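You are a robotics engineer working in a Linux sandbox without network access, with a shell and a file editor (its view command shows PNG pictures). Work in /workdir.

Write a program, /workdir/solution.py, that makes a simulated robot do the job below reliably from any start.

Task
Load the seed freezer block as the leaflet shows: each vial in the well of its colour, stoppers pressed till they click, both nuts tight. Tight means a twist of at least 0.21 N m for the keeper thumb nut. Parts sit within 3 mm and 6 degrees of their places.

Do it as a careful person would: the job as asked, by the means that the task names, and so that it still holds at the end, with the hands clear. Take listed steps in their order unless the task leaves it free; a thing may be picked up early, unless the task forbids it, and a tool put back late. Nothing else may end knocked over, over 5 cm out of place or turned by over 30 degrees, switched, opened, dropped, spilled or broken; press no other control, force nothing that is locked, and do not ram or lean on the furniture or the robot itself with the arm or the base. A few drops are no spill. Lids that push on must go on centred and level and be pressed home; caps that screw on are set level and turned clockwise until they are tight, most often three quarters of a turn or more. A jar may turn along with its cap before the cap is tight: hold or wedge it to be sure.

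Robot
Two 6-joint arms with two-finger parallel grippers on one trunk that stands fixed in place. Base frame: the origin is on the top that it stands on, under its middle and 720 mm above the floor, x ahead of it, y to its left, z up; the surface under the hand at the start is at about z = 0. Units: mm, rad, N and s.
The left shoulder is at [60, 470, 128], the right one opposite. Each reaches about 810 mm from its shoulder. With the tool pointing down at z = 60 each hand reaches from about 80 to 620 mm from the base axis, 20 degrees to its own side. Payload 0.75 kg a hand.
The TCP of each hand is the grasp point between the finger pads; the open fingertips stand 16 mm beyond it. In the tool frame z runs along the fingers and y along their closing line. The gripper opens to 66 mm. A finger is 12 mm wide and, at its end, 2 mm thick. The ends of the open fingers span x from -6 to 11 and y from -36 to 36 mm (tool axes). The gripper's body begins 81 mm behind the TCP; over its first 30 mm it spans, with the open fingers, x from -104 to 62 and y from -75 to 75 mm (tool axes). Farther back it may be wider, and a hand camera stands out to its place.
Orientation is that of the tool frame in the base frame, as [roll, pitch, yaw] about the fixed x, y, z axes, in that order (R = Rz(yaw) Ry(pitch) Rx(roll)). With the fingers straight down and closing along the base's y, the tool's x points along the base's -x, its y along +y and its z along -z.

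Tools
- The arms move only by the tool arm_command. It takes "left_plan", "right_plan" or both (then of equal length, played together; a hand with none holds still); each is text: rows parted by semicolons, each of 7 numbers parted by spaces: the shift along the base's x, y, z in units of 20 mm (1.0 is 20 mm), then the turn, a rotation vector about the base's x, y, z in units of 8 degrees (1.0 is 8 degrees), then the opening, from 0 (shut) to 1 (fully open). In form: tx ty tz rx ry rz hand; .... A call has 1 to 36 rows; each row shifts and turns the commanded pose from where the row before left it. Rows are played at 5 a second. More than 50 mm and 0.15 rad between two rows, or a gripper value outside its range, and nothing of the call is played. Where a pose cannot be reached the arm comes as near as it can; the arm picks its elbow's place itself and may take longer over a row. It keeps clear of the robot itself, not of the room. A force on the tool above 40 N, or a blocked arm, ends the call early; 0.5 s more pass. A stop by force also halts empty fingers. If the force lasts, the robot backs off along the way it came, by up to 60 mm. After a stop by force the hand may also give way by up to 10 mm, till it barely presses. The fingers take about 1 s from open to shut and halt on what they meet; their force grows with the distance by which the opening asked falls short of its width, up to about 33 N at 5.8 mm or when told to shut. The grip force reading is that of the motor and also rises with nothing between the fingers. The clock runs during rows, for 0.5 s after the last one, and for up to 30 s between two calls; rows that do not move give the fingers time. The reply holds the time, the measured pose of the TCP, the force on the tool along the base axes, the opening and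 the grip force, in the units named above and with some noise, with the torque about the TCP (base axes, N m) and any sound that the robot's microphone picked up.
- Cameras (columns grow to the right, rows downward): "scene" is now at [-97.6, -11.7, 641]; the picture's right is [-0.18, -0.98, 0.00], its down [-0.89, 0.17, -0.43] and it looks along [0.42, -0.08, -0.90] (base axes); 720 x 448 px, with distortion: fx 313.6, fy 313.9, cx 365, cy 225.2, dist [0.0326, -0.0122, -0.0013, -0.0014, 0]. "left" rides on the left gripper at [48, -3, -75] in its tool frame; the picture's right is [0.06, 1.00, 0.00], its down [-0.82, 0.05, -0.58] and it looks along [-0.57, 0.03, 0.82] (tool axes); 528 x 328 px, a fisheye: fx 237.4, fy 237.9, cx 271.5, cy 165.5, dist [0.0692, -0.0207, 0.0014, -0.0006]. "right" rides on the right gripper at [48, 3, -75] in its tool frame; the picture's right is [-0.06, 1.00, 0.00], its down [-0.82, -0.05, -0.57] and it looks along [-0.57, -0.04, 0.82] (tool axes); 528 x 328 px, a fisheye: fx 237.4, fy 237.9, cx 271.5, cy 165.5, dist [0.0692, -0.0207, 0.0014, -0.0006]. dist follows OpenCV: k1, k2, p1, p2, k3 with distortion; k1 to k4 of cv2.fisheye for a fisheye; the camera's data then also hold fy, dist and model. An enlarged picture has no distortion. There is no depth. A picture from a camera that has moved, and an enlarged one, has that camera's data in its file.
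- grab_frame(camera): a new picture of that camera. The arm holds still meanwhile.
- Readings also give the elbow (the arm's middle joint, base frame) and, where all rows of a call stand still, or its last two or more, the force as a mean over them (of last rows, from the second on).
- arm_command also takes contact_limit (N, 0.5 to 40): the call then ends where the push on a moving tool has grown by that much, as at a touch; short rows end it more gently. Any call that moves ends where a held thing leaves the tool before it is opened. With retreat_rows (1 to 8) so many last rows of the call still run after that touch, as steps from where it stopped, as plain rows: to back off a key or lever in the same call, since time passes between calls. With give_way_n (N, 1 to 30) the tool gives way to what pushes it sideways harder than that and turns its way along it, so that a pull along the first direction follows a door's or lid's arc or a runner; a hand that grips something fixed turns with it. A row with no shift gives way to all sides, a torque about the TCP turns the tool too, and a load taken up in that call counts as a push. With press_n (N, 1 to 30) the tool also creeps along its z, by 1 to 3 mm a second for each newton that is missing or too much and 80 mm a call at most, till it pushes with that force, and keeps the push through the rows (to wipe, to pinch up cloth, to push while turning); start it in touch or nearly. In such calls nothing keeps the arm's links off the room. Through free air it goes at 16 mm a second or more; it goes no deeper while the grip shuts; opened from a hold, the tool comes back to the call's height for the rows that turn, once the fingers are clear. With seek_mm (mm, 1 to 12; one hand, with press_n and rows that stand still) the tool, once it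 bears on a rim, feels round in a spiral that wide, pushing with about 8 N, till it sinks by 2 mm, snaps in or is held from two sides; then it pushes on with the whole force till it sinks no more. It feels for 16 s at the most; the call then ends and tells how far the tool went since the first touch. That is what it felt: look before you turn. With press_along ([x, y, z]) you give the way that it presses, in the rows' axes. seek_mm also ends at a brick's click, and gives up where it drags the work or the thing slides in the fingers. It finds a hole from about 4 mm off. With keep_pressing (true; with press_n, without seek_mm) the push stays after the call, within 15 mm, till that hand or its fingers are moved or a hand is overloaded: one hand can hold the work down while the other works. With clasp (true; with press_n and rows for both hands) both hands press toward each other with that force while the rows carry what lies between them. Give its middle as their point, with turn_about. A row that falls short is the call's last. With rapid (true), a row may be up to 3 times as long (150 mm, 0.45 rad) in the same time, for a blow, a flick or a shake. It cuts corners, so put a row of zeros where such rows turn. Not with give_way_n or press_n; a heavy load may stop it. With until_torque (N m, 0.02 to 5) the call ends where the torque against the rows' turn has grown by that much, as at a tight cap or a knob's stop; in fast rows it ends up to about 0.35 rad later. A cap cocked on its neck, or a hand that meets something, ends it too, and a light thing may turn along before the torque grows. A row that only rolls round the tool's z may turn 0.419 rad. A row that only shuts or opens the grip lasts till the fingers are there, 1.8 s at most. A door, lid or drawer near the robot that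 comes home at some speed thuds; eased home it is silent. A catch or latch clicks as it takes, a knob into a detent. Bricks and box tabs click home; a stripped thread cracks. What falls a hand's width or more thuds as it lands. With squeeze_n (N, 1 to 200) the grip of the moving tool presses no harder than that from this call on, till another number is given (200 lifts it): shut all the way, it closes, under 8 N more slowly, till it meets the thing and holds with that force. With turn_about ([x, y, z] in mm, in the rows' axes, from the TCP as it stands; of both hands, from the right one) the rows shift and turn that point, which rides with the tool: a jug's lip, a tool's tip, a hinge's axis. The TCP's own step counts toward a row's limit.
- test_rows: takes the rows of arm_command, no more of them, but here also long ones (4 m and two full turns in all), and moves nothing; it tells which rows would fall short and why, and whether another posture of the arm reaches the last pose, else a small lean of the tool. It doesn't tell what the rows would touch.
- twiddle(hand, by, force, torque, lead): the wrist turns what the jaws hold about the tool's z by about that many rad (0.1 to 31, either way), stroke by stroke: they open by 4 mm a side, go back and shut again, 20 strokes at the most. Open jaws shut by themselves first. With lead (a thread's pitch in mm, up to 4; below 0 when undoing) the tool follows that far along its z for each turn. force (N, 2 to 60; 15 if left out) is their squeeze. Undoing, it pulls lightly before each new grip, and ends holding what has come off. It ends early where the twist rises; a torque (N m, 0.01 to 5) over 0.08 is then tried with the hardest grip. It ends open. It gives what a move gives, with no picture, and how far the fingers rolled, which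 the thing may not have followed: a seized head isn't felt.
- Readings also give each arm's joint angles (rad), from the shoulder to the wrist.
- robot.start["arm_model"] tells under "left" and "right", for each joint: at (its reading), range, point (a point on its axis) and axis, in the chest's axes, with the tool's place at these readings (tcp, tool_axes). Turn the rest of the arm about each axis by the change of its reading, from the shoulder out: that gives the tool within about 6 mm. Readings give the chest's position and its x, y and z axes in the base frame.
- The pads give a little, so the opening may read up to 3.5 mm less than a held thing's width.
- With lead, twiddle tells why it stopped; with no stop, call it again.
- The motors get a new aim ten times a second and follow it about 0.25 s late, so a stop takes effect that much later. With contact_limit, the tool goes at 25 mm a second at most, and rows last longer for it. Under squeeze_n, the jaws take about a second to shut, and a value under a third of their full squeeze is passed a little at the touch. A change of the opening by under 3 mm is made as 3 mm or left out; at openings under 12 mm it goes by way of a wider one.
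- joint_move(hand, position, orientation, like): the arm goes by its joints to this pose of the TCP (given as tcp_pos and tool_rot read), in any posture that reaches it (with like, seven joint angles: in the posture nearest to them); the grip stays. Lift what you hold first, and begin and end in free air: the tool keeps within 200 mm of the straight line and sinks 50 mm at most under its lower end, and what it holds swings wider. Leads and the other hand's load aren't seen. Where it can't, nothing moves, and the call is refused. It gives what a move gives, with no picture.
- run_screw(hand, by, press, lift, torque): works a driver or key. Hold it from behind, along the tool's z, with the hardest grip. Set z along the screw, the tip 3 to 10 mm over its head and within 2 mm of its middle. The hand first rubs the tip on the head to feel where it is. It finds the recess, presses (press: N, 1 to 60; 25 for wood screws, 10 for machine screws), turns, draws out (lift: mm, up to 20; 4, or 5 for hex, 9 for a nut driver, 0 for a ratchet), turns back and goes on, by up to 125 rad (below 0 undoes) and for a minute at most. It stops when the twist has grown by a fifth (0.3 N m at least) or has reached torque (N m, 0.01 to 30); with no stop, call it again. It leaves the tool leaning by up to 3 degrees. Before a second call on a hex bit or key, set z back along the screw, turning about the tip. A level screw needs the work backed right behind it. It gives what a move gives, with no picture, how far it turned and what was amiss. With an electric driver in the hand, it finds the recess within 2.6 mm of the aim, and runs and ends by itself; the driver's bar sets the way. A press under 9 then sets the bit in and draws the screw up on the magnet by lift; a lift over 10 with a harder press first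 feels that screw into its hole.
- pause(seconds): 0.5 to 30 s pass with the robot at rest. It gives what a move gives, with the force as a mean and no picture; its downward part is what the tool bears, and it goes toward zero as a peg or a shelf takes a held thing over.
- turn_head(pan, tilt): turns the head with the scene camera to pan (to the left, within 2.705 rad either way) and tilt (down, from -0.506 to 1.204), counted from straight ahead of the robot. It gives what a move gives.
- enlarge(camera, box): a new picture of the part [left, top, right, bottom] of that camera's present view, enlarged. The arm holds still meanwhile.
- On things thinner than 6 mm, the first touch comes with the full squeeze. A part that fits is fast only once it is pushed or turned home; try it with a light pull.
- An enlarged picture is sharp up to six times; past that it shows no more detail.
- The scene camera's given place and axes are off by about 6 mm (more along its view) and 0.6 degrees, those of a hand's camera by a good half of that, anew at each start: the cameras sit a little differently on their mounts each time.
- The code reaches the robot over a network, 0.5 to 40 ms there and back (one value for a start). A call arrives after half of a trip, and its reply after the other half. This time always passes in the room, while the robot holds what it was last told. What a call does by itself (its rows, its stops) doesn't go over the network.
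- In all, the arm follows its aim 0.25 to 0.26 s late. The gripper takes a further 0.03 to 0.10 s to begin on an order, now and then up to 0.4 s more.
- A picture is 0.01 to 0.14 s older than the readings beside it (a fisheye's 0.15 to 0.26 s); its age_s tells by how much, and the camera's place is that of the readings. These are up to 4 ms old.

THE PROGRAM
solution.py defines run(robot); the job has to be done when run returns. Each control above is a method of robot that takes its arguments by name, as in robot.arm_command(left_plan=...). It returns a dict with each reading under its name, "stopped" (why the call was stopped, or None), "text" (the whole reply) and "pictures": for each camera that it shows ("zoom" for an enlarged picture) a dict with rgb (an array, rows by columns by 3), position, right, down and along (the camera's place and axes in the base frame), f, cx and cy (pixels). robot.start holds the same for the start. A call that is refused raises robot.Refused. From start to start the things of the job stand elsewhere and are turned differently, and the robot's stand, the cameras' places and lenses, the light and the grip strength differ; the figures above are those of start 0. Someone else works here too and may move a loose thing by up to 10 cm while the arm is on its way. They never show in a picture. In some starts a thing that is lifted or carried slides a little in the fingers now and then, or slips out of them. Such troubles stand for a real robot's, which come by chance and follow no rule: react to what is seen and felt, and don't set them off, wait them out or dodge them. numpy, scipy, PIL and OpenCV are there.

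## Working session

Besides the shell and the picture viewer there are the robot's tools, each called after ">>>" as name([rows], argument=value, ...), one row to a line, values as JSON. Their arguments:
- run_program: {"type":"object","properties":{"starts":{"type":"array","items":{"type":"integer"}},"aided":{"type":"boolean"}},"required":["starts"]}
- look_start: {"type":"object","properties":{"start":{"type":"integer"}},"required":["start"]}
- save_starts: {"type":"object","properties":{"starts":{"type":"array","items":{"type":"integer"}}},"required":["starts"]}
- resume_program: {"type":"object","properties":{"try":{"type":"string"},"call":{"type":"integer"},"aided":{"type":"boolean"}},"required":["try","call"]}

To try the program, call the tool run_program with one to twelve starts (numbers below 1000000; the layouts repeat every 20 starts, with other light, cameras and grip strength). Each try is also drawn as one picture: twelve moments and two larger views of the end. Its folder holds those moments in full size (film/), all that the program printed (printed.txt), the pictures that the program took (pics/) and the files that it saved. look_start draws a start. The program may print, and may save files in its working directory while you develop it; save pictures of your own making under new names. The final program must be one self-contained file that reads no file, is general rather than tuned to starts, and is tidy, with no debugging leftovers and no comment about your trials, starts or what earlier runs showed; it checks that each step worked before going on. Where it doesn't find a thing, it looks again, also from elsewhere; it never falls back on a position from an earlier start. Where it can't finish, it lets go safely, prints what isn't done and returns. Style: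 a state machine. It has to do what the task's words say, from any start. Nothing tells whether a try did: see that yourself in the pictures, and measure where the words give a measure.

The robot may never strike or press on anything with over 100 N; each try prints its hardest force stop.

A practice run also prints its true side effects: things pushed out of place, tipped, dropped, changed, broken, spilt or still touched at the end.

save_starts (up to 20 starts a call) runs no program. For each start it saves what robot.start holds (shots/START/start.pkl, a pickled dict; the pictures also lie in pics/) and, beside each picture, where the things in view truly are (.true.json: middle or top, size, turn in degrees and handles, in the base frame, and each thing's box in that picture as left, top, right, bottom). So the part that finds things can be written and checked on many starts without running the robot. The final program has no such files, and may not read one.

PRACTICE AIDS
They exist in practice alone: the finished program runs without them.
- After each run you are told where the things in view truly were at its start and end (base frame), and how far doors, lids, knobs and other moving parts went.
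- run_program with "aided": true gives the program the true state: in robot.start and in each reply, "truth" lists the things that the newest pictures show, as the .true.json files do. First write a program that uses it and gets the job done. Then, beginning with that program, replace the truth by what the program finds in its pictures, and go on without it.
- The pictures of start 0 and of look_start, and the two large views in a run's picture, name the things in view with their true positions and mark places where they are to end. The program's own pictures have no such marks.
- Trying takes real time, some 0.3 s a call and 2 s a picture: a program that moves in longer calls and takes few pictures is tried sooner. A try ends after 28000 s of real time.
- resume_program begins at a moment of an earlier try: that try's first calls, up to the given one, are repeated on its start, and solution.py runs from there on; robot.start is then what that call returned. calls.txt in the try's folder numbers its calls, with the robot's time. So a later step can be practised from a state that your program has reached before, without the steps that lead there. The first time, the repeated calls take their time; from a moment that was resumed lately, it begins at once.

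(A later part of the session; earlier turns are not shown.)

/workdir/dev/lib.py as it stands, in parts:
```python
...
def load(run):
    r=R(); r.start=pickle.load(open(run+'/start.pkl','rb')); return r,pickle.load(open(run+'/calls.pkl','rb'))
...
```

View /workdir/tmp/a.png

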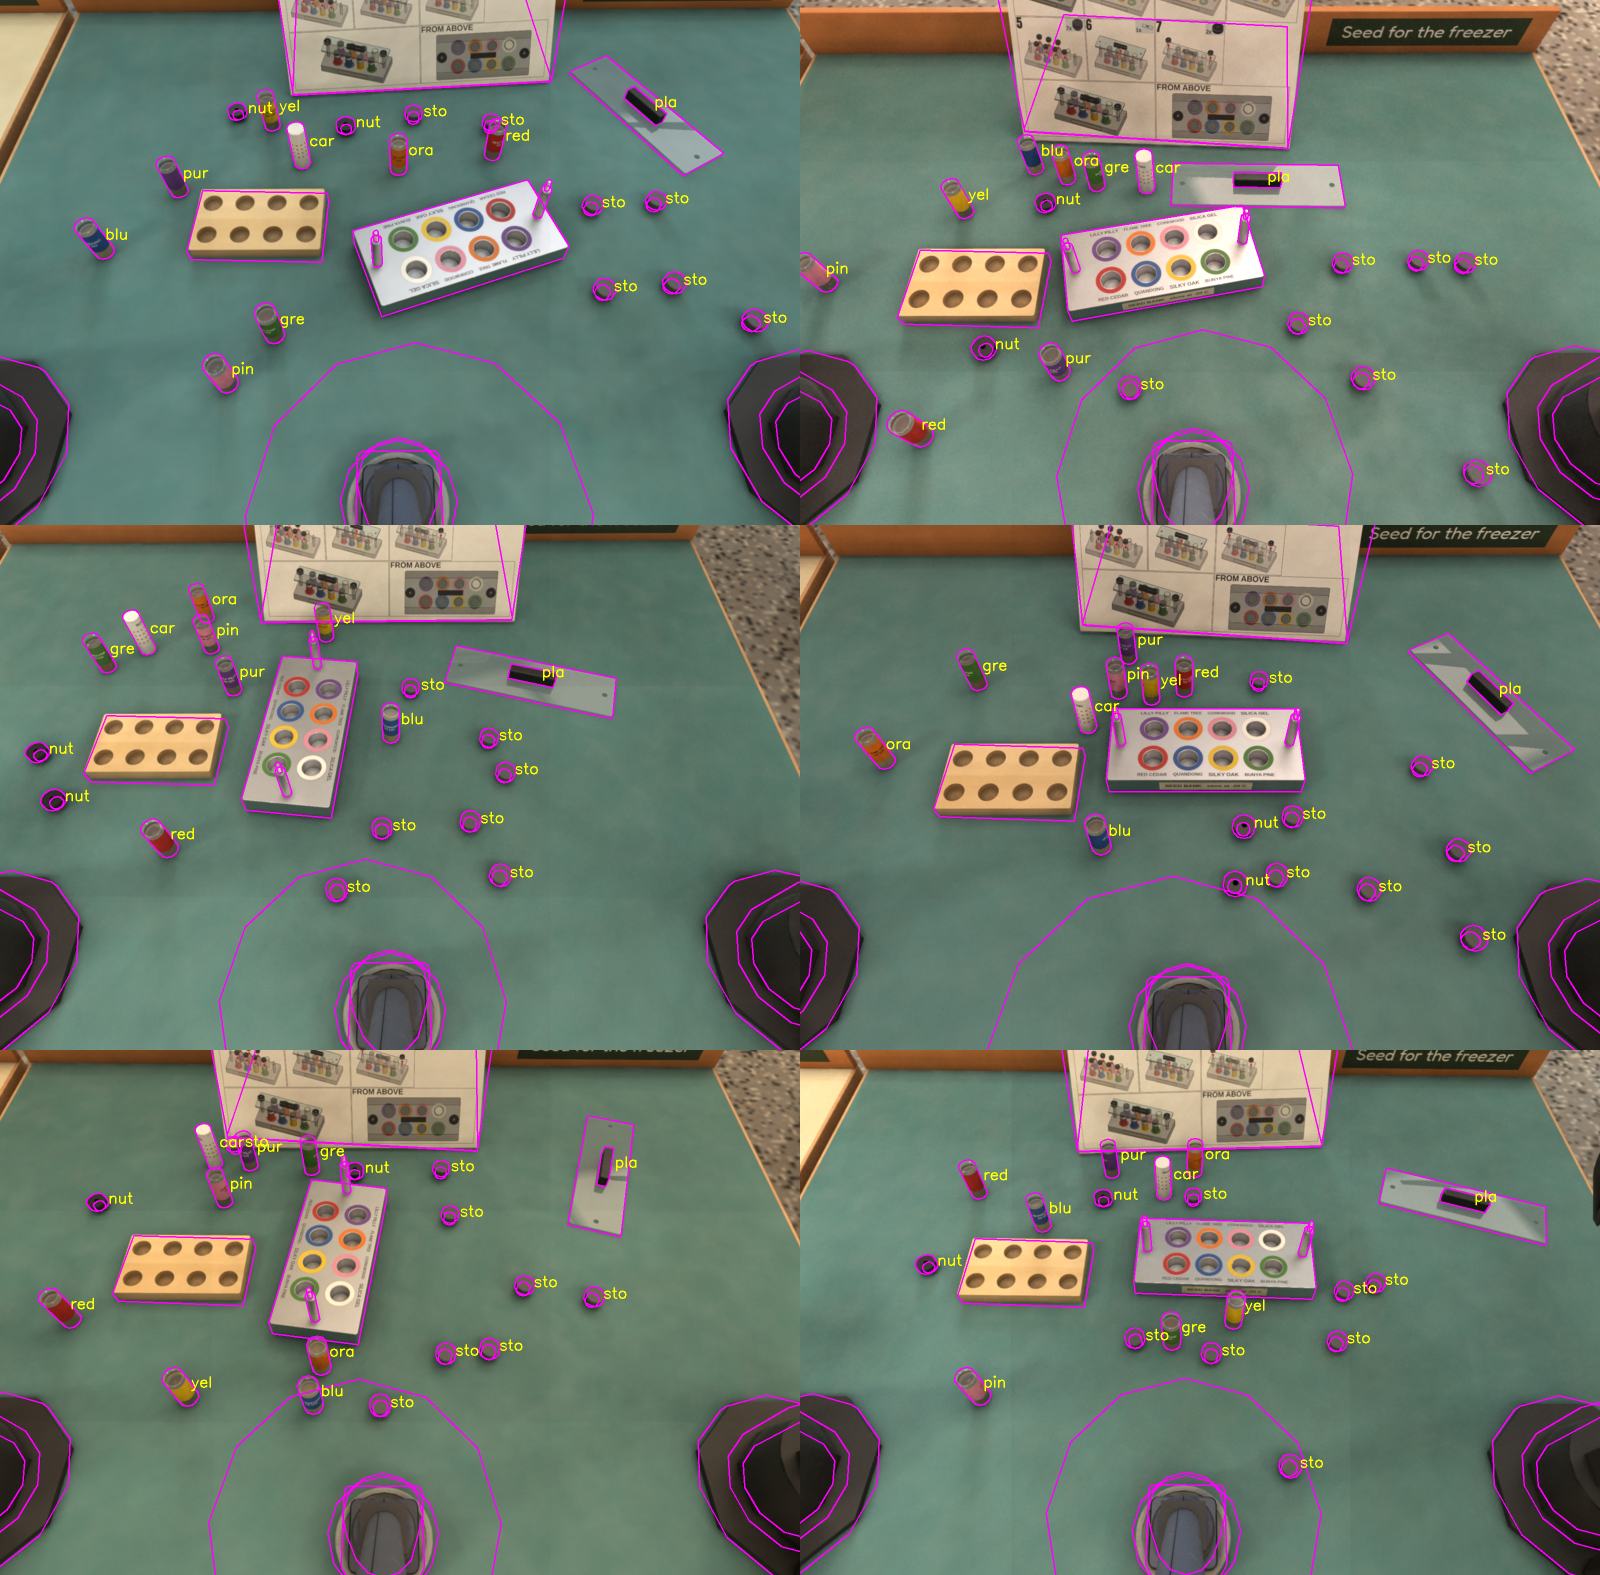

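```bash
cd /workdir && ls runs && for r in 013 014 015 016 017; do echo == $r; cut -c1-170 runs/${r}_start1/dbg.txt | head -60; done
```

```text
002_start1
003_start2
004_start2
005_start13
005_start17
006_start2
006_start6
007_start2
008_start2
009_start1
009_start15
009_start8
010_start1
011_start1
012_start1
013_start1
014_start1
015_start1
016_start1
017_start1
018_start1
019_start1
020_start1
021_start0
021_start1
021_start2
021_start3
021_start4
021_start5
021_start6
021_start7
021_start8
021_start9
022_start30
022_start31
022_start32
022_start33
022_start34
022_start35
022_start36
022_start37
022_start38
022_start39
023_start31
023_start32
023_start35
024_start1
== 013
[83] blk [ 0.19 -0.14 -0.16 -0.31  0.04  0.04] 1.0 210
[83] held in wide [ 0.2   0.02 -0.17  0.03 -0.17 -0.  ] 0.9824561403508771
[85] above (0, 0) bottom-target [-0.29  0.18  3.59] lean 0.0 F [1.0, -4.6, 5.0] w 22.4 [] []
[86]    down bottom-target [  0.5   -0.22 -11.04] lean 0.1 F [1.6, -4.4, 6.0] w 22.4 [] []
[90] above (1, 0) bottom-target [1.35 0.18 5.11] lean 0.2 F [2.2, -3.4, 3.8] w 22.4 [] []
[91]    down bottom-target [ 0.13  0.27 -8.33] lean 0.1 F [1.5, -4.3, 5.9] w 22.4 [] []
[96] above (0, 1.6) bottom-target [0.01 1.56 4.19] lean 0.3 F [-8.7, 18.2, -3.8] w 22.4 [] []
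[97]    down bottom-target [ 0.34  0.08 -9.55] lean 0.4 F [1.8, -3.8, 5.7] w 22.4 [] []
[101] above (-2.2, 0) bottom-target [-2.28  0.18  3.78] lean 0.3 F [0.7, -2.9, -3.1] w 22.4 [] []
[102]    down bottom-target [-0.94 -0.39 -7.48] lean 0.7 F [3.4, -3.4, 6.1] w 22.4 [] []
[104] above (0, -3) bottom-target [-0.06 -2.69  5.17] lean 0.1 F [-7.8, 17.2, -1.8] w 22.4 [] []
[105]    down bottom-target [ 1.47 -7.18  1.01] lean 1.2 F [4.2, -8.3, 19.2] w 22.4 [] []
[109] above (0, 0) bottom-target [ 0.33 -0.07  5.48] lean 0.2 F [-8.0, 15.2, -2.1] w 22.4 [] []
[110]    down bottom-target [ 0.07 -0.25 -8.92] lean 0.2 F [1.5, -4.3, 6.4] w 22.4 [] []
[111]    home bottom-target [ -0.55  -0.33 -19.13] lean 0.3 F [5.1, -11.5, 16.3] w 22.4 [] []
[112] vial_home [ 0.39  0.39 -0.36  0.57  0.06  0.  ] 0.97 60
[113]    open bottom-target [ -0.45  -0.32 -19.13] lean 0.3 F [2.6, -4.9, 1.9] w 34.4 [] []
[115] vial_left [-0.72  1.69  1.76  1.01  0.45 -0.  ] 0.89 101
[120] blk [ 0.02 -0.35 -0.65 -0.18  0.25  0.05] 0.9494949494949495 188
[126] above (0, 0) bottom-target [ 0.28 -0.85  3.59] lean 0.1 F [4.0, 8.6, 5.2] w 24.0 [] []
[127]    down bottom-target [-0.26  0.98 -8.71] lean 0.2 F [3.6, 7.9, 10.2] w 24.0 [] []
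[133] above (1, 0) bottom-target [0.43 0.88 8.13] lean 0.5 F [-9.4, -20.3, -4.2] w 24.0 [] []
[134]    down bottom-target [ 1.03  1.43 -5.3 ] lean 0.4 F [0.6, 1.8, 10.1] w 24.0 [] []
[140] above (0, 1.6) bottom-target [-0.66  1.01  3.48] lean 0.2 F [5.1, 12.0, -2.4] w 24.0 [] []
[141]    down bottom-target [ 0.57  0.97 -7.41] lean 0.2 F [-0.1, 3.8, 5.1] w 24.0 [] []
[147] above (-2.2, 0) bottom-target [-1.62 -0.31  5.21] lean 0.2 F [-4.8, -12.7, -3.0] w 24.0 [] []
[148]    down bottom-target [-1.38 -0.41 -6.49] lean 0.2 F [0.6, 2.3, 5.3] w 24.0 [] []
[151] above (0, -3) bottom-target [-0.41 -2.86  4.11] lean 0.1 F [5.0, 8.1, -1.4] w 24.0 [] []
[152]    down bottom-target [ 0.45 -2.05 -5.35] lean 0.7 F [0.2, 4.2, 6.5] w 24.0 [] []
[158] above (0, 0) bottom-target [0.9  0.61 4.1 ] lean 0.1 F [0.3, 0.0, -6.5] w 24.0 [] []
[159]    down bottom-target [ 0.38  1.25 -5.1 ] lean 0.4 F [-6.2, -15.1, -2.3] w 24.0 [] []
== 014
[121] above bottom-target [-0.33 -0.57  2.89] lean 0.2 F [2.7, 5.8, 4.3] w 24.0 [] []
[122]    down -2 bottom-target [-0.09  0.32 -3.63] lean 0.2 F [1.6, 2.2, 5.8] w 24.0 [] []
[123]    down -4 bottom-target [ 0.01  0.02 -5.23] lean 0.2 F [3.0, 9.7, -1.4] w 24.0 [] []
[124]    down -6 bottom-target [ 0.01 -0.08 -5.13] lean 0.2 F [4.2, 10.1, -0.3] w 24.0 [] []
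[125]    down -8 bottom-target [-0.29 -0.57 -7.03] lean 0.2 F [8.0, 17.1, 2.8] w 24.0 [] []
[126]    down -9 bottom-target [-0.29 -0.57 -6.93] lean 0.2 F [3.2, 6.9, 0.1] w 24.0 [] []
[127] push 2 bottom-target [-0.33  0.18 -8.8 ] lean 0.2 F [9.0, 19.5, 6.4] w 24.0 [] []
[128] push 4 bottom-target [-0.23 -0.02 -8.92] lean 0.1 F [-8.6, -16.4, 6.6] w 24.0 [] []
[129] push 6 bottom-target [ -0.44   0.58 -10.01] lean 0.2 F [6.4, 16.5, 21.2] w 24.0 ['heard'] ['heard: snap']
[130] push 9 bottom-target [ -0.61   0.31 -10.03] lean 0.2 F [-6.3, -11.1, 13.8] w 24.0 [] []
[131] push 12 bottom-target [ -0.53   0.06 -10.03] lean 0.2 F [-1.9, -1.5, 18.1] w 24.0 [] []
[132] push 15 bottom-target [ -0.2    0.   -10.13] lean 0.2 F [7.0, 17.6, 27.6] w 24.0 [] []
[133] push 18 bottom-target [ -0.23  -0.06 -10.15] lean 0.4 F [0.3, -0.4, 27.5] w 24.0 [] []
[134] STOPPED arm_command stopped in row 3 (right hand): the force on the tool passed its limit at 40 N (the readings are from after the stop); the commanded pose is now 
[134] push 21 bottom-target [-0.25 -0.26 -9.91] lean 0.1 F [2.7, 5.5, 2.8] w 24.0 [] ['stops so far: 1, the hardest at 40 N', 'stopped in row 3 (right hand): the force on
[135] push 24 bottom-target [ -0.28  -0.03 -10.23] lean 0.3 F [-6.2, -12.6, 35.6] w 24.0 [] ['stops so far: 1, the hardest at 40 N']
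[136] STOPPED arm_command stopped in row 2 (right hand): the force on the tool passed its limit at 40 N (the readings are from after the stop); the commanded pose is now 
[136] push 27 bottom-target [  0.     0.02 -10.43] lean 0.2 F [2.1, 4.8, 3.2] w 24.0 [] ['stops so far: 2, the hardest at 40 N', 'stopped in row 2 (right hand): the force
[137] STOPPED arm_command stopped in row 4 (right hand): the force on the tool passed its limit at 40 N (the readings are from after the stop); the commanded pose is now 
[137] push 30 bottom-target [ -0.12  -0.3  -10.51] lean 0.1 F [-0.8, -0.3, 0.4] w 24.0 [] ['stops so far: 3, the hardest at 40 N', 'stopped in row 4 (right hand): the for
[137] dict_keys(['stopped', 'text', 't', 'left_tcp_pos', 'left_tool_rot', 'left_wrist_force', 'left_mean force', 'left_torque', 'left_grip_width', 'left_grip_force', 'lef
[138] relax bottom-target [ -0.11  -0.18 -10.31] lean 0.1 F [0.0, -0.1, 1.5] w 24.0 [] ['stops so far: 3, the hardest at 40 N']
[139] stopper_home [-0.53 -0.41  2.14  0.5  -0.23  0.  ] 1.00 78
[142] stopper_left [-0.08 -0.63  0.82  0.2   0.04 -0.  ] 0.98 118
== 015
[146] plate_high [ 0.7  -3.27 -1.84 -0.24 -0.19  0.16] 0.95 218
[148] plate_hover [-2.48  3.09 -2.32 -0.05 -0.02 -0.15] 0.67 131
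[151] shut 0.0 22.9
[152] plate_shut [ 0.39  3.96  0.31 -0.06  0.03  0.3 ] 0.10 7
[154] plate_held [-0.78  1.45  1.23  0.05  0.63 -2.14] 0.42 28
[154] held [-1.32  5.16  2.67 -0.02  0.83 -1.7 ]
[157] plate_over [-1.91  1.24 -0.67  0.04 -0.48  0.38] 0.13 9
[157] blk [ 0.78 -0.78 -0.08  0.05 -0.18  0.05] 0.9044117647058824 123
[162] above (0, 0) 0 [ -0.45   0.07 104.88  -0.09   0.07  -0.09] F [-7.5, -16.8, -5.9] [0.35, -0.05, -0.05] None
[163]    down [ 0.01 -0.29 97.29 -0.2  -0.16 -0.07] F [14.0, 31.2, 5.2] [-0.34, 0.14, 0.0] None
[166] above (1.2, 0) 0 [  1.22   0.06 104.18   0.14   0.07   0.01] F [-11.6, -24.2, -5.9] [0.24, -0.1, 0.03] None
[167]    down [ 1.12 -0.57 87.82  0.18  0.47 -0.35] F [14.6, 32.8, 3.8] [-0.3, 0.12, 0.02] None
[170] above (0, 1.2) 0 [ -0.05   1.4  102.4    0.14  -0.04  -0.08] F [7.7, 15.2, -0.5] [-0.09, -0.03, 0.01] None
[171]    down [-0.38  1.62 91.92  0.13 -0.04 -0.05] F [15.7, 31.7, 4.2] [-0.37, 0.11, 0.09] None
[177] above (0, 0) 0.012 [  1.19  -0.78 106.65  -0.36  -0.56   0.71] F [14.6, 30.2, 4.5] [-0.29, 0.06, -0.01] None
[178]    down [ 1.6  -0.54 98.16 -0.48 -0.62  0.85] F [12.6, 26.6, 4.7] [-0.25, 0.18, 0.07] None
[184] above (-2, 0) 0 [-2.39  2.41 99.75  0.7   0.33  0.15] F [14.4, 31.3, 4.9] [-0.36, 0.06, -0.01] None
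[185]    down [-2.25  0.5  91.13  0.3  -0.03 -0.05] F [13.5, 31.4, 4.1] [-0.25, 0.18, 0.02] None
[191] above (0, -2.2) 0 [ -0.56  -3.11 103.67  -0.21   0.18   0.01] F [13.4, 28.8, 3.2] [-0.26, 0.23, 0.01] None
[192]    down [-0.51 -1.85 92.3  -0.21  0.07  0.06] F [16.5, 32.0, 4.4] [-0.33, 0.08, 0.05] None
[198] above (0, 0) 0 [ -0.51   0.7  106.79   0.14  -0.04  -0.1 ] F [-11.0, -23.7, -5.0] [0.34, -0.07, 0.01] None
[199]    down [ 0.16 -1.27 88.31 -0.16  0.19  0.18] F [16.0, 31.9, 4.6] [-0.3, 0.21, 0.08] None
[200]    home [ 0.26  0.06 76.53  0.    0.36  0.26] F [7.4, 15.8, -1.4] [0.1, -0.15, -0.02] None
[201] plate_home [-1.06 -0.06  0.29 -0.72 -0.85 -0.24] 0.36 25
[204] plate_left [-1.28 -0.18 -0.68 -1.25 -0.18 -0.21] 0.38 69
== 016
[146] plate_high [-0.15 -3.55 -2.02 -0.35 -0.33  0.16] 0.99 201
[148] 204.5 [431.0, -99.0, 12.0] 89.0
[150] 205.5 [431.0, -99.0, 12.0] 89.0
[152] 206.4 [431.0, -99.0, 12.0] 89.0
[154] 207.3 [431.0, -99.0, 12.0] 89.0
[156] 208.3 [431.0, -99.0, 12.0] 89.0
[158] 209.2 [431.0, -99.0, 12.0] 89.0
[160] 210.1 [431.0, -99.0, 12.0] 89.0
[162] 211.1 [431.0, -99.0, 12.0] 89.0
[164] plate_hover [-3.95 -0.94 -2.37 -0.19  0.02  0.14] 0.72 138
[170] shut 9.6 30.3
[171] plate_shut [-2.74  2.71  0.56 -0.23 -0.07 -1.03] 0.57 58
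[173] plate_held [-1.37 -0.26  0.16  0.27 -0.5  -0.21] 0.63 64
[173] held [-4.74 -0.5   0.31 -0.17 -0.61 -1.86]
[176] plate_over [-0.15  0.05 -0.08 -0.03  0.08  0.02] 0.61 62
[176] blk [ 0.62 -0.6  -0.34 -0.38 -0.    0.22] 0.6457142857142857 113
[179] above (0, 0) 0 [  0.1    0.35 103.18   0.11  -0.06   0.13] F [13.1, 26.5, 1.9] [-0.24, 0.04, 0.07] None
[180]    down [ 0.24  0.11 98.39 -0.27 -0.42 -0.04] F [11.1, 22.7, 3.8] [-0.53, 0.16, 0.05] None
[185] above (1.2, 0) 0 [  1.24   0.06 104.3   -0.06   0.05   0.09] F [-2.1, -3.3, -9.0] [0.4, -0.03, -0.08] None
[186]    down [ 1.81 -1.01 95.17 -0.16 -0.35  0.27] F [11.6, 22.1, 5.2] [-0.6, 0.05, 0.08] None
[192] above (0, 1.2) 0 [  0.01   1.68 102.09   0.    -0.12  -0.11] F [-6.0, -8.1, -3.4] [0.28, -0.19, -0.08] None
[193] STOPPED arm_command stopped in row 5 (right hand): the held thing left the tool; the commanded pose is now the measured one
[193]    down [-1.83  2.44 91.68  0.32  0.18 -0.03] F [-6.1, -9.4, -3.7] [0.12, -0.24, -0.06] None
[198] above (0, 0) 0.012 [ -0.11   0.47 103.16   0.27   0.02   0.96] F [6.1, 13.1, -0.9] [0.35, -0.06, 0.0] None
[199]    down [-0.34  0.23 93.56  0.22 -0.04  0.57] F [12.4, 21.7, 3.2] [-0.23, 0.21, 0.04] None
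[201] above (-2, 0) 0 [ -2.11   0.02 104.3   -0.06  -0.01  -0.13] F [14.4, 25.9, 3.7] [-0.29, 0.03, 0.04] None
[202]    down [-1.35 -0.26 93.79 -0.17 -0.24 -0.12] F [6.6, 11.1, 3.8] [-0.21, 0.25, 0.0] None
[207] above (0, -2.2) 0 [  0.44  -2.03 102.27   0.22   0.12   0.03] F [11.5, 22.7, 3.2] [-0.25, 0.22, 0.02] None
[208]    down [-0.05 -2.07 91.88  0.1   0.06 -0.08] F [10.5, 21.1, 2.7] [-0.29, 0.19, 0.01] None
[214] above (0, 0) 0 [ -1.01   0.35 103.     0.1    0.17   0.02] F [-9.4, -20.4, -5.4] [0.29, -0.13, -0.11] None
[215]    down [ 0.93  0.59 93.69 -0.17 -0.13  0.16] F [4.1, 4.2, 5.0] [-0.31, 0.14, 0.0] None
[216]    home [ 0.75  1.24 80.58  0.1   0.06  0.18] F [-0.7, 0.1, 4.2] [-0.24, 0.02, -0.04] None
[217] plate_home [-0.31  2.99 -0.28  0.77 -0.47 -0.09] 0.43 33
[220] plate_left [-3.57  0.33  3.91  1.15  0.39 -0.23] 0.42 72
== 017
[146] plate_high [-0.41 -3.6  -1.48  1.87 -0.24  0.17] 0.77 157
[149] 206.1 [419.0, -151.0, 12.0] 89.0
[151] 206.8 [419.0, -151.0, 12.0] 89.0
[153] 207.6 [419.0, -151.0, 12.0] 89.0
[155] 208.3 [419.0, -151.0, 12.0] 89.0
[157] 209.0 [419.0, -151.0, 12.0] 89.0
[159] 209.8 [419.0, -151.0, 12.0] 89.0
[161] 210.5 [419.0, -151.0, 12.0] 89.0
[163] 211.2 [419.0, -151.0, 12.0] 89.0
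[165] plate_hover [-0.62 -3.03 -2.09  1.56 -0.19  0.21] 0.73 138
[170] shut 13.2 31.0
[171] plate_shut [ 4.32 -0.09  0.22  1.21  0.1   0.21] 0.82 94
[173] plate_held [ 0.03 -0.03  0.01 -0.16 -0.19 -0.02] 0.78 88
[173] held [ 2.68 -0.12  0.05  1.22 -0.07  0.35]
[176] plate_over [-0.07  0.02  0.04 -0.03  0.04  0.02] 0.82 94
[176] blk [ 0.63 -0.25  0.09 -0.02 -0.25  0.06] 0.7853403141361257 150
[179] above (0, 0) 0 [ -0.21   0.17 104.28  -0.18  -0.19   0.03] F [12.5, 24.5, 1.3] [-0.31, 0.1, -0.01] None
[180]    down [-0.79  0.49 98.7  -0.24 -0.58  0.1 ] F [-1.5, -2.4, 5.6] [-0.21, 0.12, 0.08] None
[181]    home [ 0.25  0.8  87.53 -0.57 -0.64  0.17] F [1.8, 2.7, 4.3] [-0.16, 0.14, 0.03] None
[182] plate_home [-0.12 -0.12 -0.   -0.16  0.91 -0.09] 0.87 102
[185] plate_left [-2.1   0.15 -0.37  1.18 -0.35  0.1 ] 0.69 127
```

```bash
cd /workdir && for r in 011 012; do echo == $r; cut -c1-190 runs/${r}_start1/dbg.txt | head -42; done; echo; cut -c1-200 runs/018_start1/dbg.txt | head -18;  cut -c1-200 runs/020_start1/dbg.txt | head -60
```

```text
== 011
[4] left None miss [ 2.35 -1.81 -1.77] blk [-6.08 -7.    1.2  -1.77 -0.28  1.19] 0.94 320
[6] left None miss [-1.55 -0.14  0.98] blk [ 0.08 -0.1  -3.16  0.24 -0.38 -0.27] 0.97 294
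[8] left None miss [ 0.17  0.28 -0.5 ] blk [-1.54  2.47  0.02  0.18  0.29 -0.2 ] 1.00 351
[10] left None miss [ 0.09 -0.34  2.01] blk [ 0.26  0.6   0.28 -0.27  0.02  0.04] 0.96 347
[12] left None miss [ 0.34 -0.39  1.57] blk [ 0.9  -1.64  0.15 -0.19  0.01 -0.03] 0.98 377
[14] left None miss [-0.02  0.89 -1.12] blk [-0.39  0.74  0.07  0.1  -0.07 -0.1 ] 0.97 374
[16] left None miss [ 0.42 -0.08 -1.71] blk [-0.68 -0.03  1.07  0.04  0.02  0.06] 0.98 329
[18] left None miss [0.99 0.42 1.64] blk [-0.36 -0.36 -0.47  0.13 -0.06  0.07] 1.00 374
[19] [ 0.    0.26  0.03  1.43 -0.37  0.56  0.    0.24 -0.66  2.    8.77  0.   -4.55 -1.57 -1.9  -0.12 -0.15 -0.  ]
[22] right None miss [ 1.29 -0.98 -3.11] blk [ 5.24 -0.33 -5.78 -0.46 -0.46 -0.26] 0.99 379
[24] right None miss [-1.88 -1.87  1.31] blk [-0.75 -1.07  0.2   0.04  0.18  0.25] 0.98 378
[26] right None miss [ 0.72 -0.6  -2.42] blk [ 5.15  2.35  0.09 -0.01 -0.19 -0.24] 1.00 362
[28] right None miss [1.86 2.51 3.05] blk [-1.17 -0.88  0.45 -0.14  0.51  0.24] 1.00 384
[30] right None miss [-0.19 -0.49  0.16] blk [ 1.06  0.53 -0.56 -0.03  0.03 -0.03] 0.98 369
[32] right None miss [ 0.32 -0.8  -0.24] blk [-0.88  0.79  0.16  0.11  0.32 -0.01] 1.00 364
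[34] right None miss [-2.7   1.18 -2.86] blk [ 0.01  0.63  0.47 -0.15  0.05 -0.11] 1.00 228
[36] right None miss [0.9  0.04 2.05] blk [ 0.8  -0.64 -0.16 -0.39 -0.02 -0.1 ] 1.00 217
[37] [ 0.27  0.46 -0.27 -0.59 -0.8   0.38  0.   -0.21 -0.51  6.82  3.84 -0.    2.23  5.31 -3.49 -0.39  0.14  0.07]
[38] 540 None [-1.44  0.17  1.25] [-0.    0.89  0.74  0.01  1.52 -0.01] [-24.3, 1.2, -4.2] [-0.52  3.01 -1.43  0.    0.28 -0.08]
[39] 560 None [-0.25  0.17  0.77] [-0.    1.01  0.52  0.01  1.63  0.  ] [-23.7, 1.1, -3.6] [-0.56  3.17 -0.53 -0.    0.27  0.  ]
[40] 575 None [0.42 0.27 2.92] [-0.    1.13  0.29  0.01  1.73 -0.  ] [-29.5, 0.8, -4.7] [-0.37  3.63  0.26  0.07  0.31 -0.03]
[41] 585 None [-4.03  0.54  0.1 ] [-0.01  1.26  0.04  0.02  1.85 -0.01] [-0.7, 0.6, 3.0] [-0.33  2.5   0.72  0.08 -0.2  -0.02]
[42] 595 None [-12.52  -0.56  -6.98] [-0.01  1.26  0.07  0.01  1.83 -0.01] [-8.5, -0.8, -1.5] [ 0.47  1.7   0.5  -0.13  0.32  0.02]
[43] 585 None [-3.25  1.06 -4.29] [-0.    1.27  0.03  0.01  1.85 -0.  ] [1.2, 0.6, 1.0] [-0.39  0.93 -0.1  -0.02 -0.29  0.04]
[44] 575 None [ 1.66  1.29 -2.34] [-0.    1.17  0.24  0.01  1.76 -0.01] [32.2, -0.4, 2.4] [ 0.28 -3.61 -1.22  0.11 -0.31 -0.08]
[45] 560 None [-1.46 -1.17 -6.1 ] [-0.01  1.02  0.53  0.02  1.62 -0.01] [32.7, 1.1, 2.9] [-0.76 -3.33  0.36  0.09 -0.29 -0.05]
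[46] 540 None [-1.55  0.98 -3.49] [-0.    0.9   0.74  0.01  1.53  0.  ] [28.1, -0.6, 1.7] [ 0.25 -3.42  0.76 -0.1  -0.32  0.04]
[47] 0 [-0.93  0.75 -3.55]
[48] 0 [ 1.66 -0.98  0.68]
[49] 0 [-2.01 -1.27 -0.72]
[50] 1 [ 0.04 -0.67 -0.7 ]
[51] 1 [ 0.04 -0.96 -0.19]
[52] 1 [-0.17  1.24  2.79]
[53] 2 [ 1.17 -0.89  1.7 ]
[54] 2 [ 0.48 -1.27 -0.09]
[55] 2 [-0.93  1.12 -1.52]
[56] 3 [ 0.86 -1.01  0.09]
[57] 3 [-0.83 -0.51 -1.9 ]
[58] 3 [-0.23  0.49  2.3 ]
[59] 4 [-0.92  0.06 -1.52]
[60] 4 [ 0.46  1.45 -1.5 ]
[61] 4 [-0.42  0.25  1.3 ]
== 012
[38] 0 [ 0.32  1.22 -1.13]
[39] 0 [ 0.52  0.22 -0.75]
[40] 0 [ 0.22  0.22 -0.94]
[41] 1 [0.31 0.23 0.39]
[42] 1 [-0.18 -1.08 -0.3 ]
[43] 1 [ 0.1  -0.57 -1.11]
[44] 2 [-1.23 -1.02 -1.17]
[45] 2 [ 0.58  1.07 -0.23]
[46] 2 [ 0.78  1.07 -0.13]
[47] 3 [ 1.3  -0.34 -0.57]
[48] 3 [-0.6  -0.43 -0.06]
[49] 3 [-0.8  -0.13  0.05]
[50] 4 [ 0.08 -1.05  0.55]
[51] 4 [-0.24  0.66 -0.06]
[52] 4 [-0.15  0.07  0.21]
[55] vial_hover [ 2.77  1.73 -0.44  0.07  0.19  0.  ] 0.98 111
[61] grasp miss [-0.36  0.07  0.41]
[62] vial_near [ 0.45  0.1  -0.44  0.01  0.23  0.  ] 1.00 112
[63] shut 22.4 30.8  424.9]
left joints allow a turn about the tool's z of: [2.967, -2.967]
chest position: [0.3, 0.1, 127.8]
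chest axes: [[1.0, 0.0, 0.0], [0.0, 1.0, 0.0], [0.0, 0.0, 1.0]]
head pan, tilt: [0.058, 1.093]
[64] vial_shut [-0.12  0.62  0.08 -0.12  0.09  0.  ] 1.00 62
[64] held [  -0.52   -0.4    52.81  -36.65 -175.83   -0.73]
[65] up 22.4 31.0
[66] vial_held [-0.05 -0.05  0.05 -0.04  0.01  0.  ] 0.98 61
[66] held [  -0.49   -0.46   52.76  -36.65 -175.83   -0.8 ]
[69] stopper_hover [ 3.39  0.56 -2.46 -0.03  0.1   0.  ] 1.00 120
[75] grasp miss [-0.07  0.34 -0.25]
[76] stopper_near [ 0.27  0.37 -1.69  0.02  0.1   0.  ] 0.98 118
[77] shut 23.2 30.6 409.0]
right joints allow a turn about the tool's z of: [2.967, -2.967]
chest position: [0.3, 0.1, 127.8]
chest axes: [[1.0, 0.0, 0.0], [0.0, 1.0, 0.0], [0.0, 0.0, 1.0]]
head pan, tilt: [0.058, 1.093]
[78] stopper_shut [ 1.03  1.13 -1.43  0.16 -0.03  0.  ] 0.96 72
[78] held [  -0.     -0.02   22.99   74.81 -163.51    0.12]
[79] up 23.2 30.7
[80] stopper_held [ 0.04  0.09 -0.07  0.26 -0.   -0.  ] 0.95 72
[80] held [  -0.1     0.01   23.06   74.86 -163.61    0.49]

[189] nut_high [-1.12  0.87 -2.84  0.    0.    0.  ] 0.93 126
[191] nut_hover [ 0.1   0.51 -2.25 -0.    0.    0.  ] 0.99 135
[193] nut_low [-0.1  -0.28 -1.77 -0.    0.    0.  ] 0.96 130
[199] nut_at [-0.18  0.12 -1.75 -0.    0.01  0.  ] 0.97 133
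[200] shut 26.0 31.0
[201] nut_shut [-1.26  0.43 -1.63 -0.27 -0.02 -0.  ] 0.97 97
[203] nut_held [-0.18  0.1   0.11  0.3   0.35  0.  ] 0.98 99
[203] held [   0.41    0.05   22.06  -57.86 -170.4    -0.51]
[203] [272.52 151.52  99.5 ]
[212] above bottom-target [-0.11  0.47  1.9 ] lean 0.2 F [2.2, -1.3, 6.1] w 26.0 [] ['stops so far: 3, the hardest at 40 N']
[213]    down 0 bottom-target [-0.99  0.44 -0.61] lean 0.2 F [1.6, -2.3, 10.0] w 26.0 [] ['stops so far: 3, the hardest at 40 N']
[214]    down -2 bottom-target [-0.88  0.32 -0.61] lean 0.2 F [1.0, -1.9, 15.3] w 26.0 [] ['stops so far: 3, the hardest at 40 N']
[215]    down -4 bottom-target [-0.78 -0.03 -0.62] lean 0.2 F [0.9, -1.5, 15.8] w 26.0 [] ['stops so far: 3, the hardest at 40 N']
[216]    down -6 bottom-target [ 0.73 -0.81 -4.81] lean 0.4 F [0.9, 0.6, 9.2] w 25.6 [] ['stops so far: 3, the hardest at 40 N']
[217] nut_on [-0.14  0.13  0.39  0.31  0.36 -0.  ] 1.00 100
[218] t: 329.4
left_tcp_pos: [267.6, 153.3, 108.1]
left_tool_rot: [-3.128, 0.007, -0.426]
[218] stroke 0 None q6 -0.01 -> 2.70 tq 0.102 [-0.6, -0.12, 0.12] [-9.3, 13.7, 1.5] [272.2  151.08  94.46] None 25.6
[222] nut_open [-0.71  0.88  0.28 -0.01  0.    0.  ] 0.98 133
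[222] [272.54 151.59  94.85]
[227] stroke 1 None q6 -2.71 -> 2.71 tq 0.064 [-0.43, -0.22, 0.08] [-6.9, 7.2, -0.1] [271.65 151.    94.03] None 26.8
[231] nut_open [-0.95  0.69 -0.76 -0.    0.    0.  ] 0.98 133
[231] [271.59 152.28  93.27]
[237] stroke 2 None q6 -2.71 -> 2.69 tq 0.073 [-0.24, -0.1, 0.08] [-4.5, 3.4, -1.0] [270.63 151.7   92.37] None 26.0
[241] nut_open [-0.21 -0.24  0.11 -0.01 -0.    0.  ] 0.99 136
[241] [271.37 152.04  92.86]
[249] stroke 3 None q6 -2.71 -> 2.70 tq 0.054 [-0.17, -0.21, 0.06] [-4.1, 5.1, 0.2] [270.77 151.55  92.04] None 26.8
[253] nut_open [-0.1   0.23 -0.02 -0.01  0.    0.  ] 0.97 132
[253] [271.27 152.27  92.12]
[261] stroke 4 None q6 -2.71 -> 2.70 tq 0.100 [-0.63, -0.11, 0.12] [-6.8, 11.2, 0.2] [270.75 151.93  91.36] None 26.4
[265] nut_open [ 0.02 -0.02  0.2  -0.01  0.    0.  ] 0.98 134
[265] [271.29 152.26  91.57]
[268] stroke 5 None q6 -2.71 -> 2.71 tq 0.100 [-0.32, -0.34, 0.11] [-8.7, 12.6, -0.6] [270.64 151.63  90.67] None 25.6
[272] nut_open [ 0.02 -0.07 -0.52 -0.    0.    0.  ] 0.96 131
[272] [271.31 152.19  90.26]
[280] stroke 6 None q6 -2.72 -> 2.72 tq 0.132 [-0.49, -0.21, 0.15] [-6.6, 9.3, 0.4] [270.13 151.76  89.5 ] None 26.8
[284] nut_open [-0.87 -0.11  0.02 -0.01 -0.    0.  ] 0.95 130
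[284] [270.44 152.08  89.52]
[288] STOPPED arm_command stopped in row 22 (left hand): the torque grew by the amount asked; the commanded pose is now the measured one
[288] stroke 7 stopped in row 22 (left hand): the torque grew by the amount asked; the commanded pose is now the measured one q6 -2.72 -> 0.18 tq -0.301 [-0.08, 0.18, -0.31] [0.4, 0.0, 0.3] [270.43 15
[289] x 0.03 q 0.002 tq 0.320 [0.0, -0.36, 0.34] None 25.6
[290] x 0.06 q 0.029 tq 0.327 [0.15, -0.09, 0.33] None 25.6
[291] x 0.09 q 0.054 tq 0.384 [-0.39, -0.33, 0.41] None 25.6
[292] x 0.12 q 0.089 tq 0.384 [-0.32, -0.36, 0.41] None 25.6
[293] x 0.15 q 0.116 tq 0.368 [0.3, 0.04, 0.36] None 25.6
[294] x 0.18 q 0.148 tq 0.467 [-0.28, -0.48, 0.5] None 25.6
[295] x 0.21 q 0.178 tq 0.511 [-0.32, -0.37, 0.54] None 25.6
[296] x 0.24 q 0.207 tq 0.463 [-0.22, -0.21, 0.48] None 25.6
[297] x 0.27 q 0.241 tq 0.475 [0.51, 0.21, 0.45] None 25.6
[298] x 0.30 q 0.261 tq 0.627 [-0.18, 0.04, 0.63] None 25.6
[299] x 0.33 q 0.291 tq 0.540 [-0.21, -0.25, 0.56] None 25.6
[300] x 0.36 q 0.327 tq 0.609 [-0.07, -0.13, 0.62] None 25.6
[301] x 0.39 q 0.353 tq 0.643 [-0.38, -0.27, 0.67] None 26.0
[302] x 0.42 q 0.386 tq 0.613 [-0.14, -0.41, 0.64] None 26.0
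[303] x 0.45 q 0.415 tq 0.569 [-0.17, -0.47, 0.6] None 26.0
[304] x 0.55 q 0.520 tq 0.598 [-0.24, -0.25, 0.62] None 26.4
[305] x 0.65 q 0.627 tq 0.481 [-0.3, -0.16, 0.5] None 26.8
[306] x 0.75 q 0.747 tq 0.320 [-0.36, -0.39, 0.35] None 26.0
[307] x 0.85 q 0.823 tq 0.566 [0.32, -0.23, 0.56] None 25.6
[308] x 0.95 q 0.945 tq 0.189 [-0.07, -0.26, 0.2] None 25.6
[309] x 1.05 q 1.040 tq 0.320 [-0.21, -0.29, 0.34] None 25.6
[310] x 1.15 q 1.127 tq 0.523 [-0.37, -0.26, 0.55] None 25.6
[311] x 1.25 q 1.247 tq 0.287 [-0.37, -0.22, 0.31] None 25.2
[312] x 1.35 q 1.337 tq 0.395 [-0.25, -0.09, 0.41] None 24.4
[313] x 1.45 q 1.434 tq 0.401 [-0.29, -0.21, 0.42] None 24.0
[314] x 1.55 q 1.526 tq 0.483 [-0.5, -0.25, 0.51] None 23.2
[315] x 1.65 q 1.599 tq 0.790 [0.01, 0.02, 0.79] None 23.6
[316] x 1.75 q 1.695 tq 0.929 [0.01, -0.03, 0.93] None 23.6
[317] x 1.85 q 1.824 tq 0.324 [-0.11, -0.1, 0.33] None 20.8
[319] nut_end [-3.5  -0.33 -0.04 -0.    0.    0.  ] 1.00 137
[319] [266.94 151.75  89.48]
```

```bash
cd /workdir && python3 - <<'E'
import json,glob
seen={}
for f in glob.glob('shots/*/pics/*.true.json'):
    L=json.load(open(f)); L=L if isinstance(L,list) else L['things']
    for t in L: seen.setdefault(t['name'],t)
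for k,t in seen.items(): print(t)
E
tail -30 runs/017_start1/printed.txt | cut -c1-250; ls runs/020_start1; tail -30 runs/020_start1/printed.txt | cut -c1-250
```

```text
{'name': 'seed freezer block', 'centre': [352.0, -22.0, 50.0], 'size': [254.0, 116.0, 99.0], 'yaw': -90.0, 'tilt': 0, 'foot_top_z': [0.0, 100.0], 'box': [309, 181, 418, 231]}
{'name': 'seed vial', 'centre': [467.0, 6.0, 31.0], 'size': [24.0, 24.0, 62.0], 'yaw': -61.0, 'tilt': 0, 'foot_top_z': [0.0, 62.0], 'box': [345, 154, 355, 177]}
{'name': 'silica gel cartridge', 'centre': [401.0, 142.0, 36.0], 'size': [24.0, 24.0, 72.0], 'yaw': -140.0, 'tilt': 0, 'foot_top_z': [0.0, 73.0], 'box': [287, 173, 302, 199]}
{'name': 'keeper plate', 'centre': [453.0, -438.0, 12.0], 'size': [254.0, 78.0, 23.0], 'yaw': -153.0, 'tilt': 0, 'foot_top_z': [0.0, 23.0], 'box': [474, 135, 566, 211]}
{'name': 'stopper', 'centre': [97.0, -317.0, 10.0], 'size': [26.0, 26.0, 19.0], 'yaw': 45.0, 'tilt': 0, 'foot_top_z': [0.0, 19.0], 'box': [507, 296, 521, 310]}
calls.pkl
calls.txt
ck_seated_288.pkl
dbg.txt
film
film.png
pics
printed.txt
solution.py
start.pkl
v_222_nut_open.pkl
v_231_nut_open.pkl
v_241_nut_open.pkl
v_253_nut_open.pkl
v_265_nut_open.pkl
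v_272_nut_open.pkl
v_284_nut_open.pkl
v_319_nut_end.pkl
```

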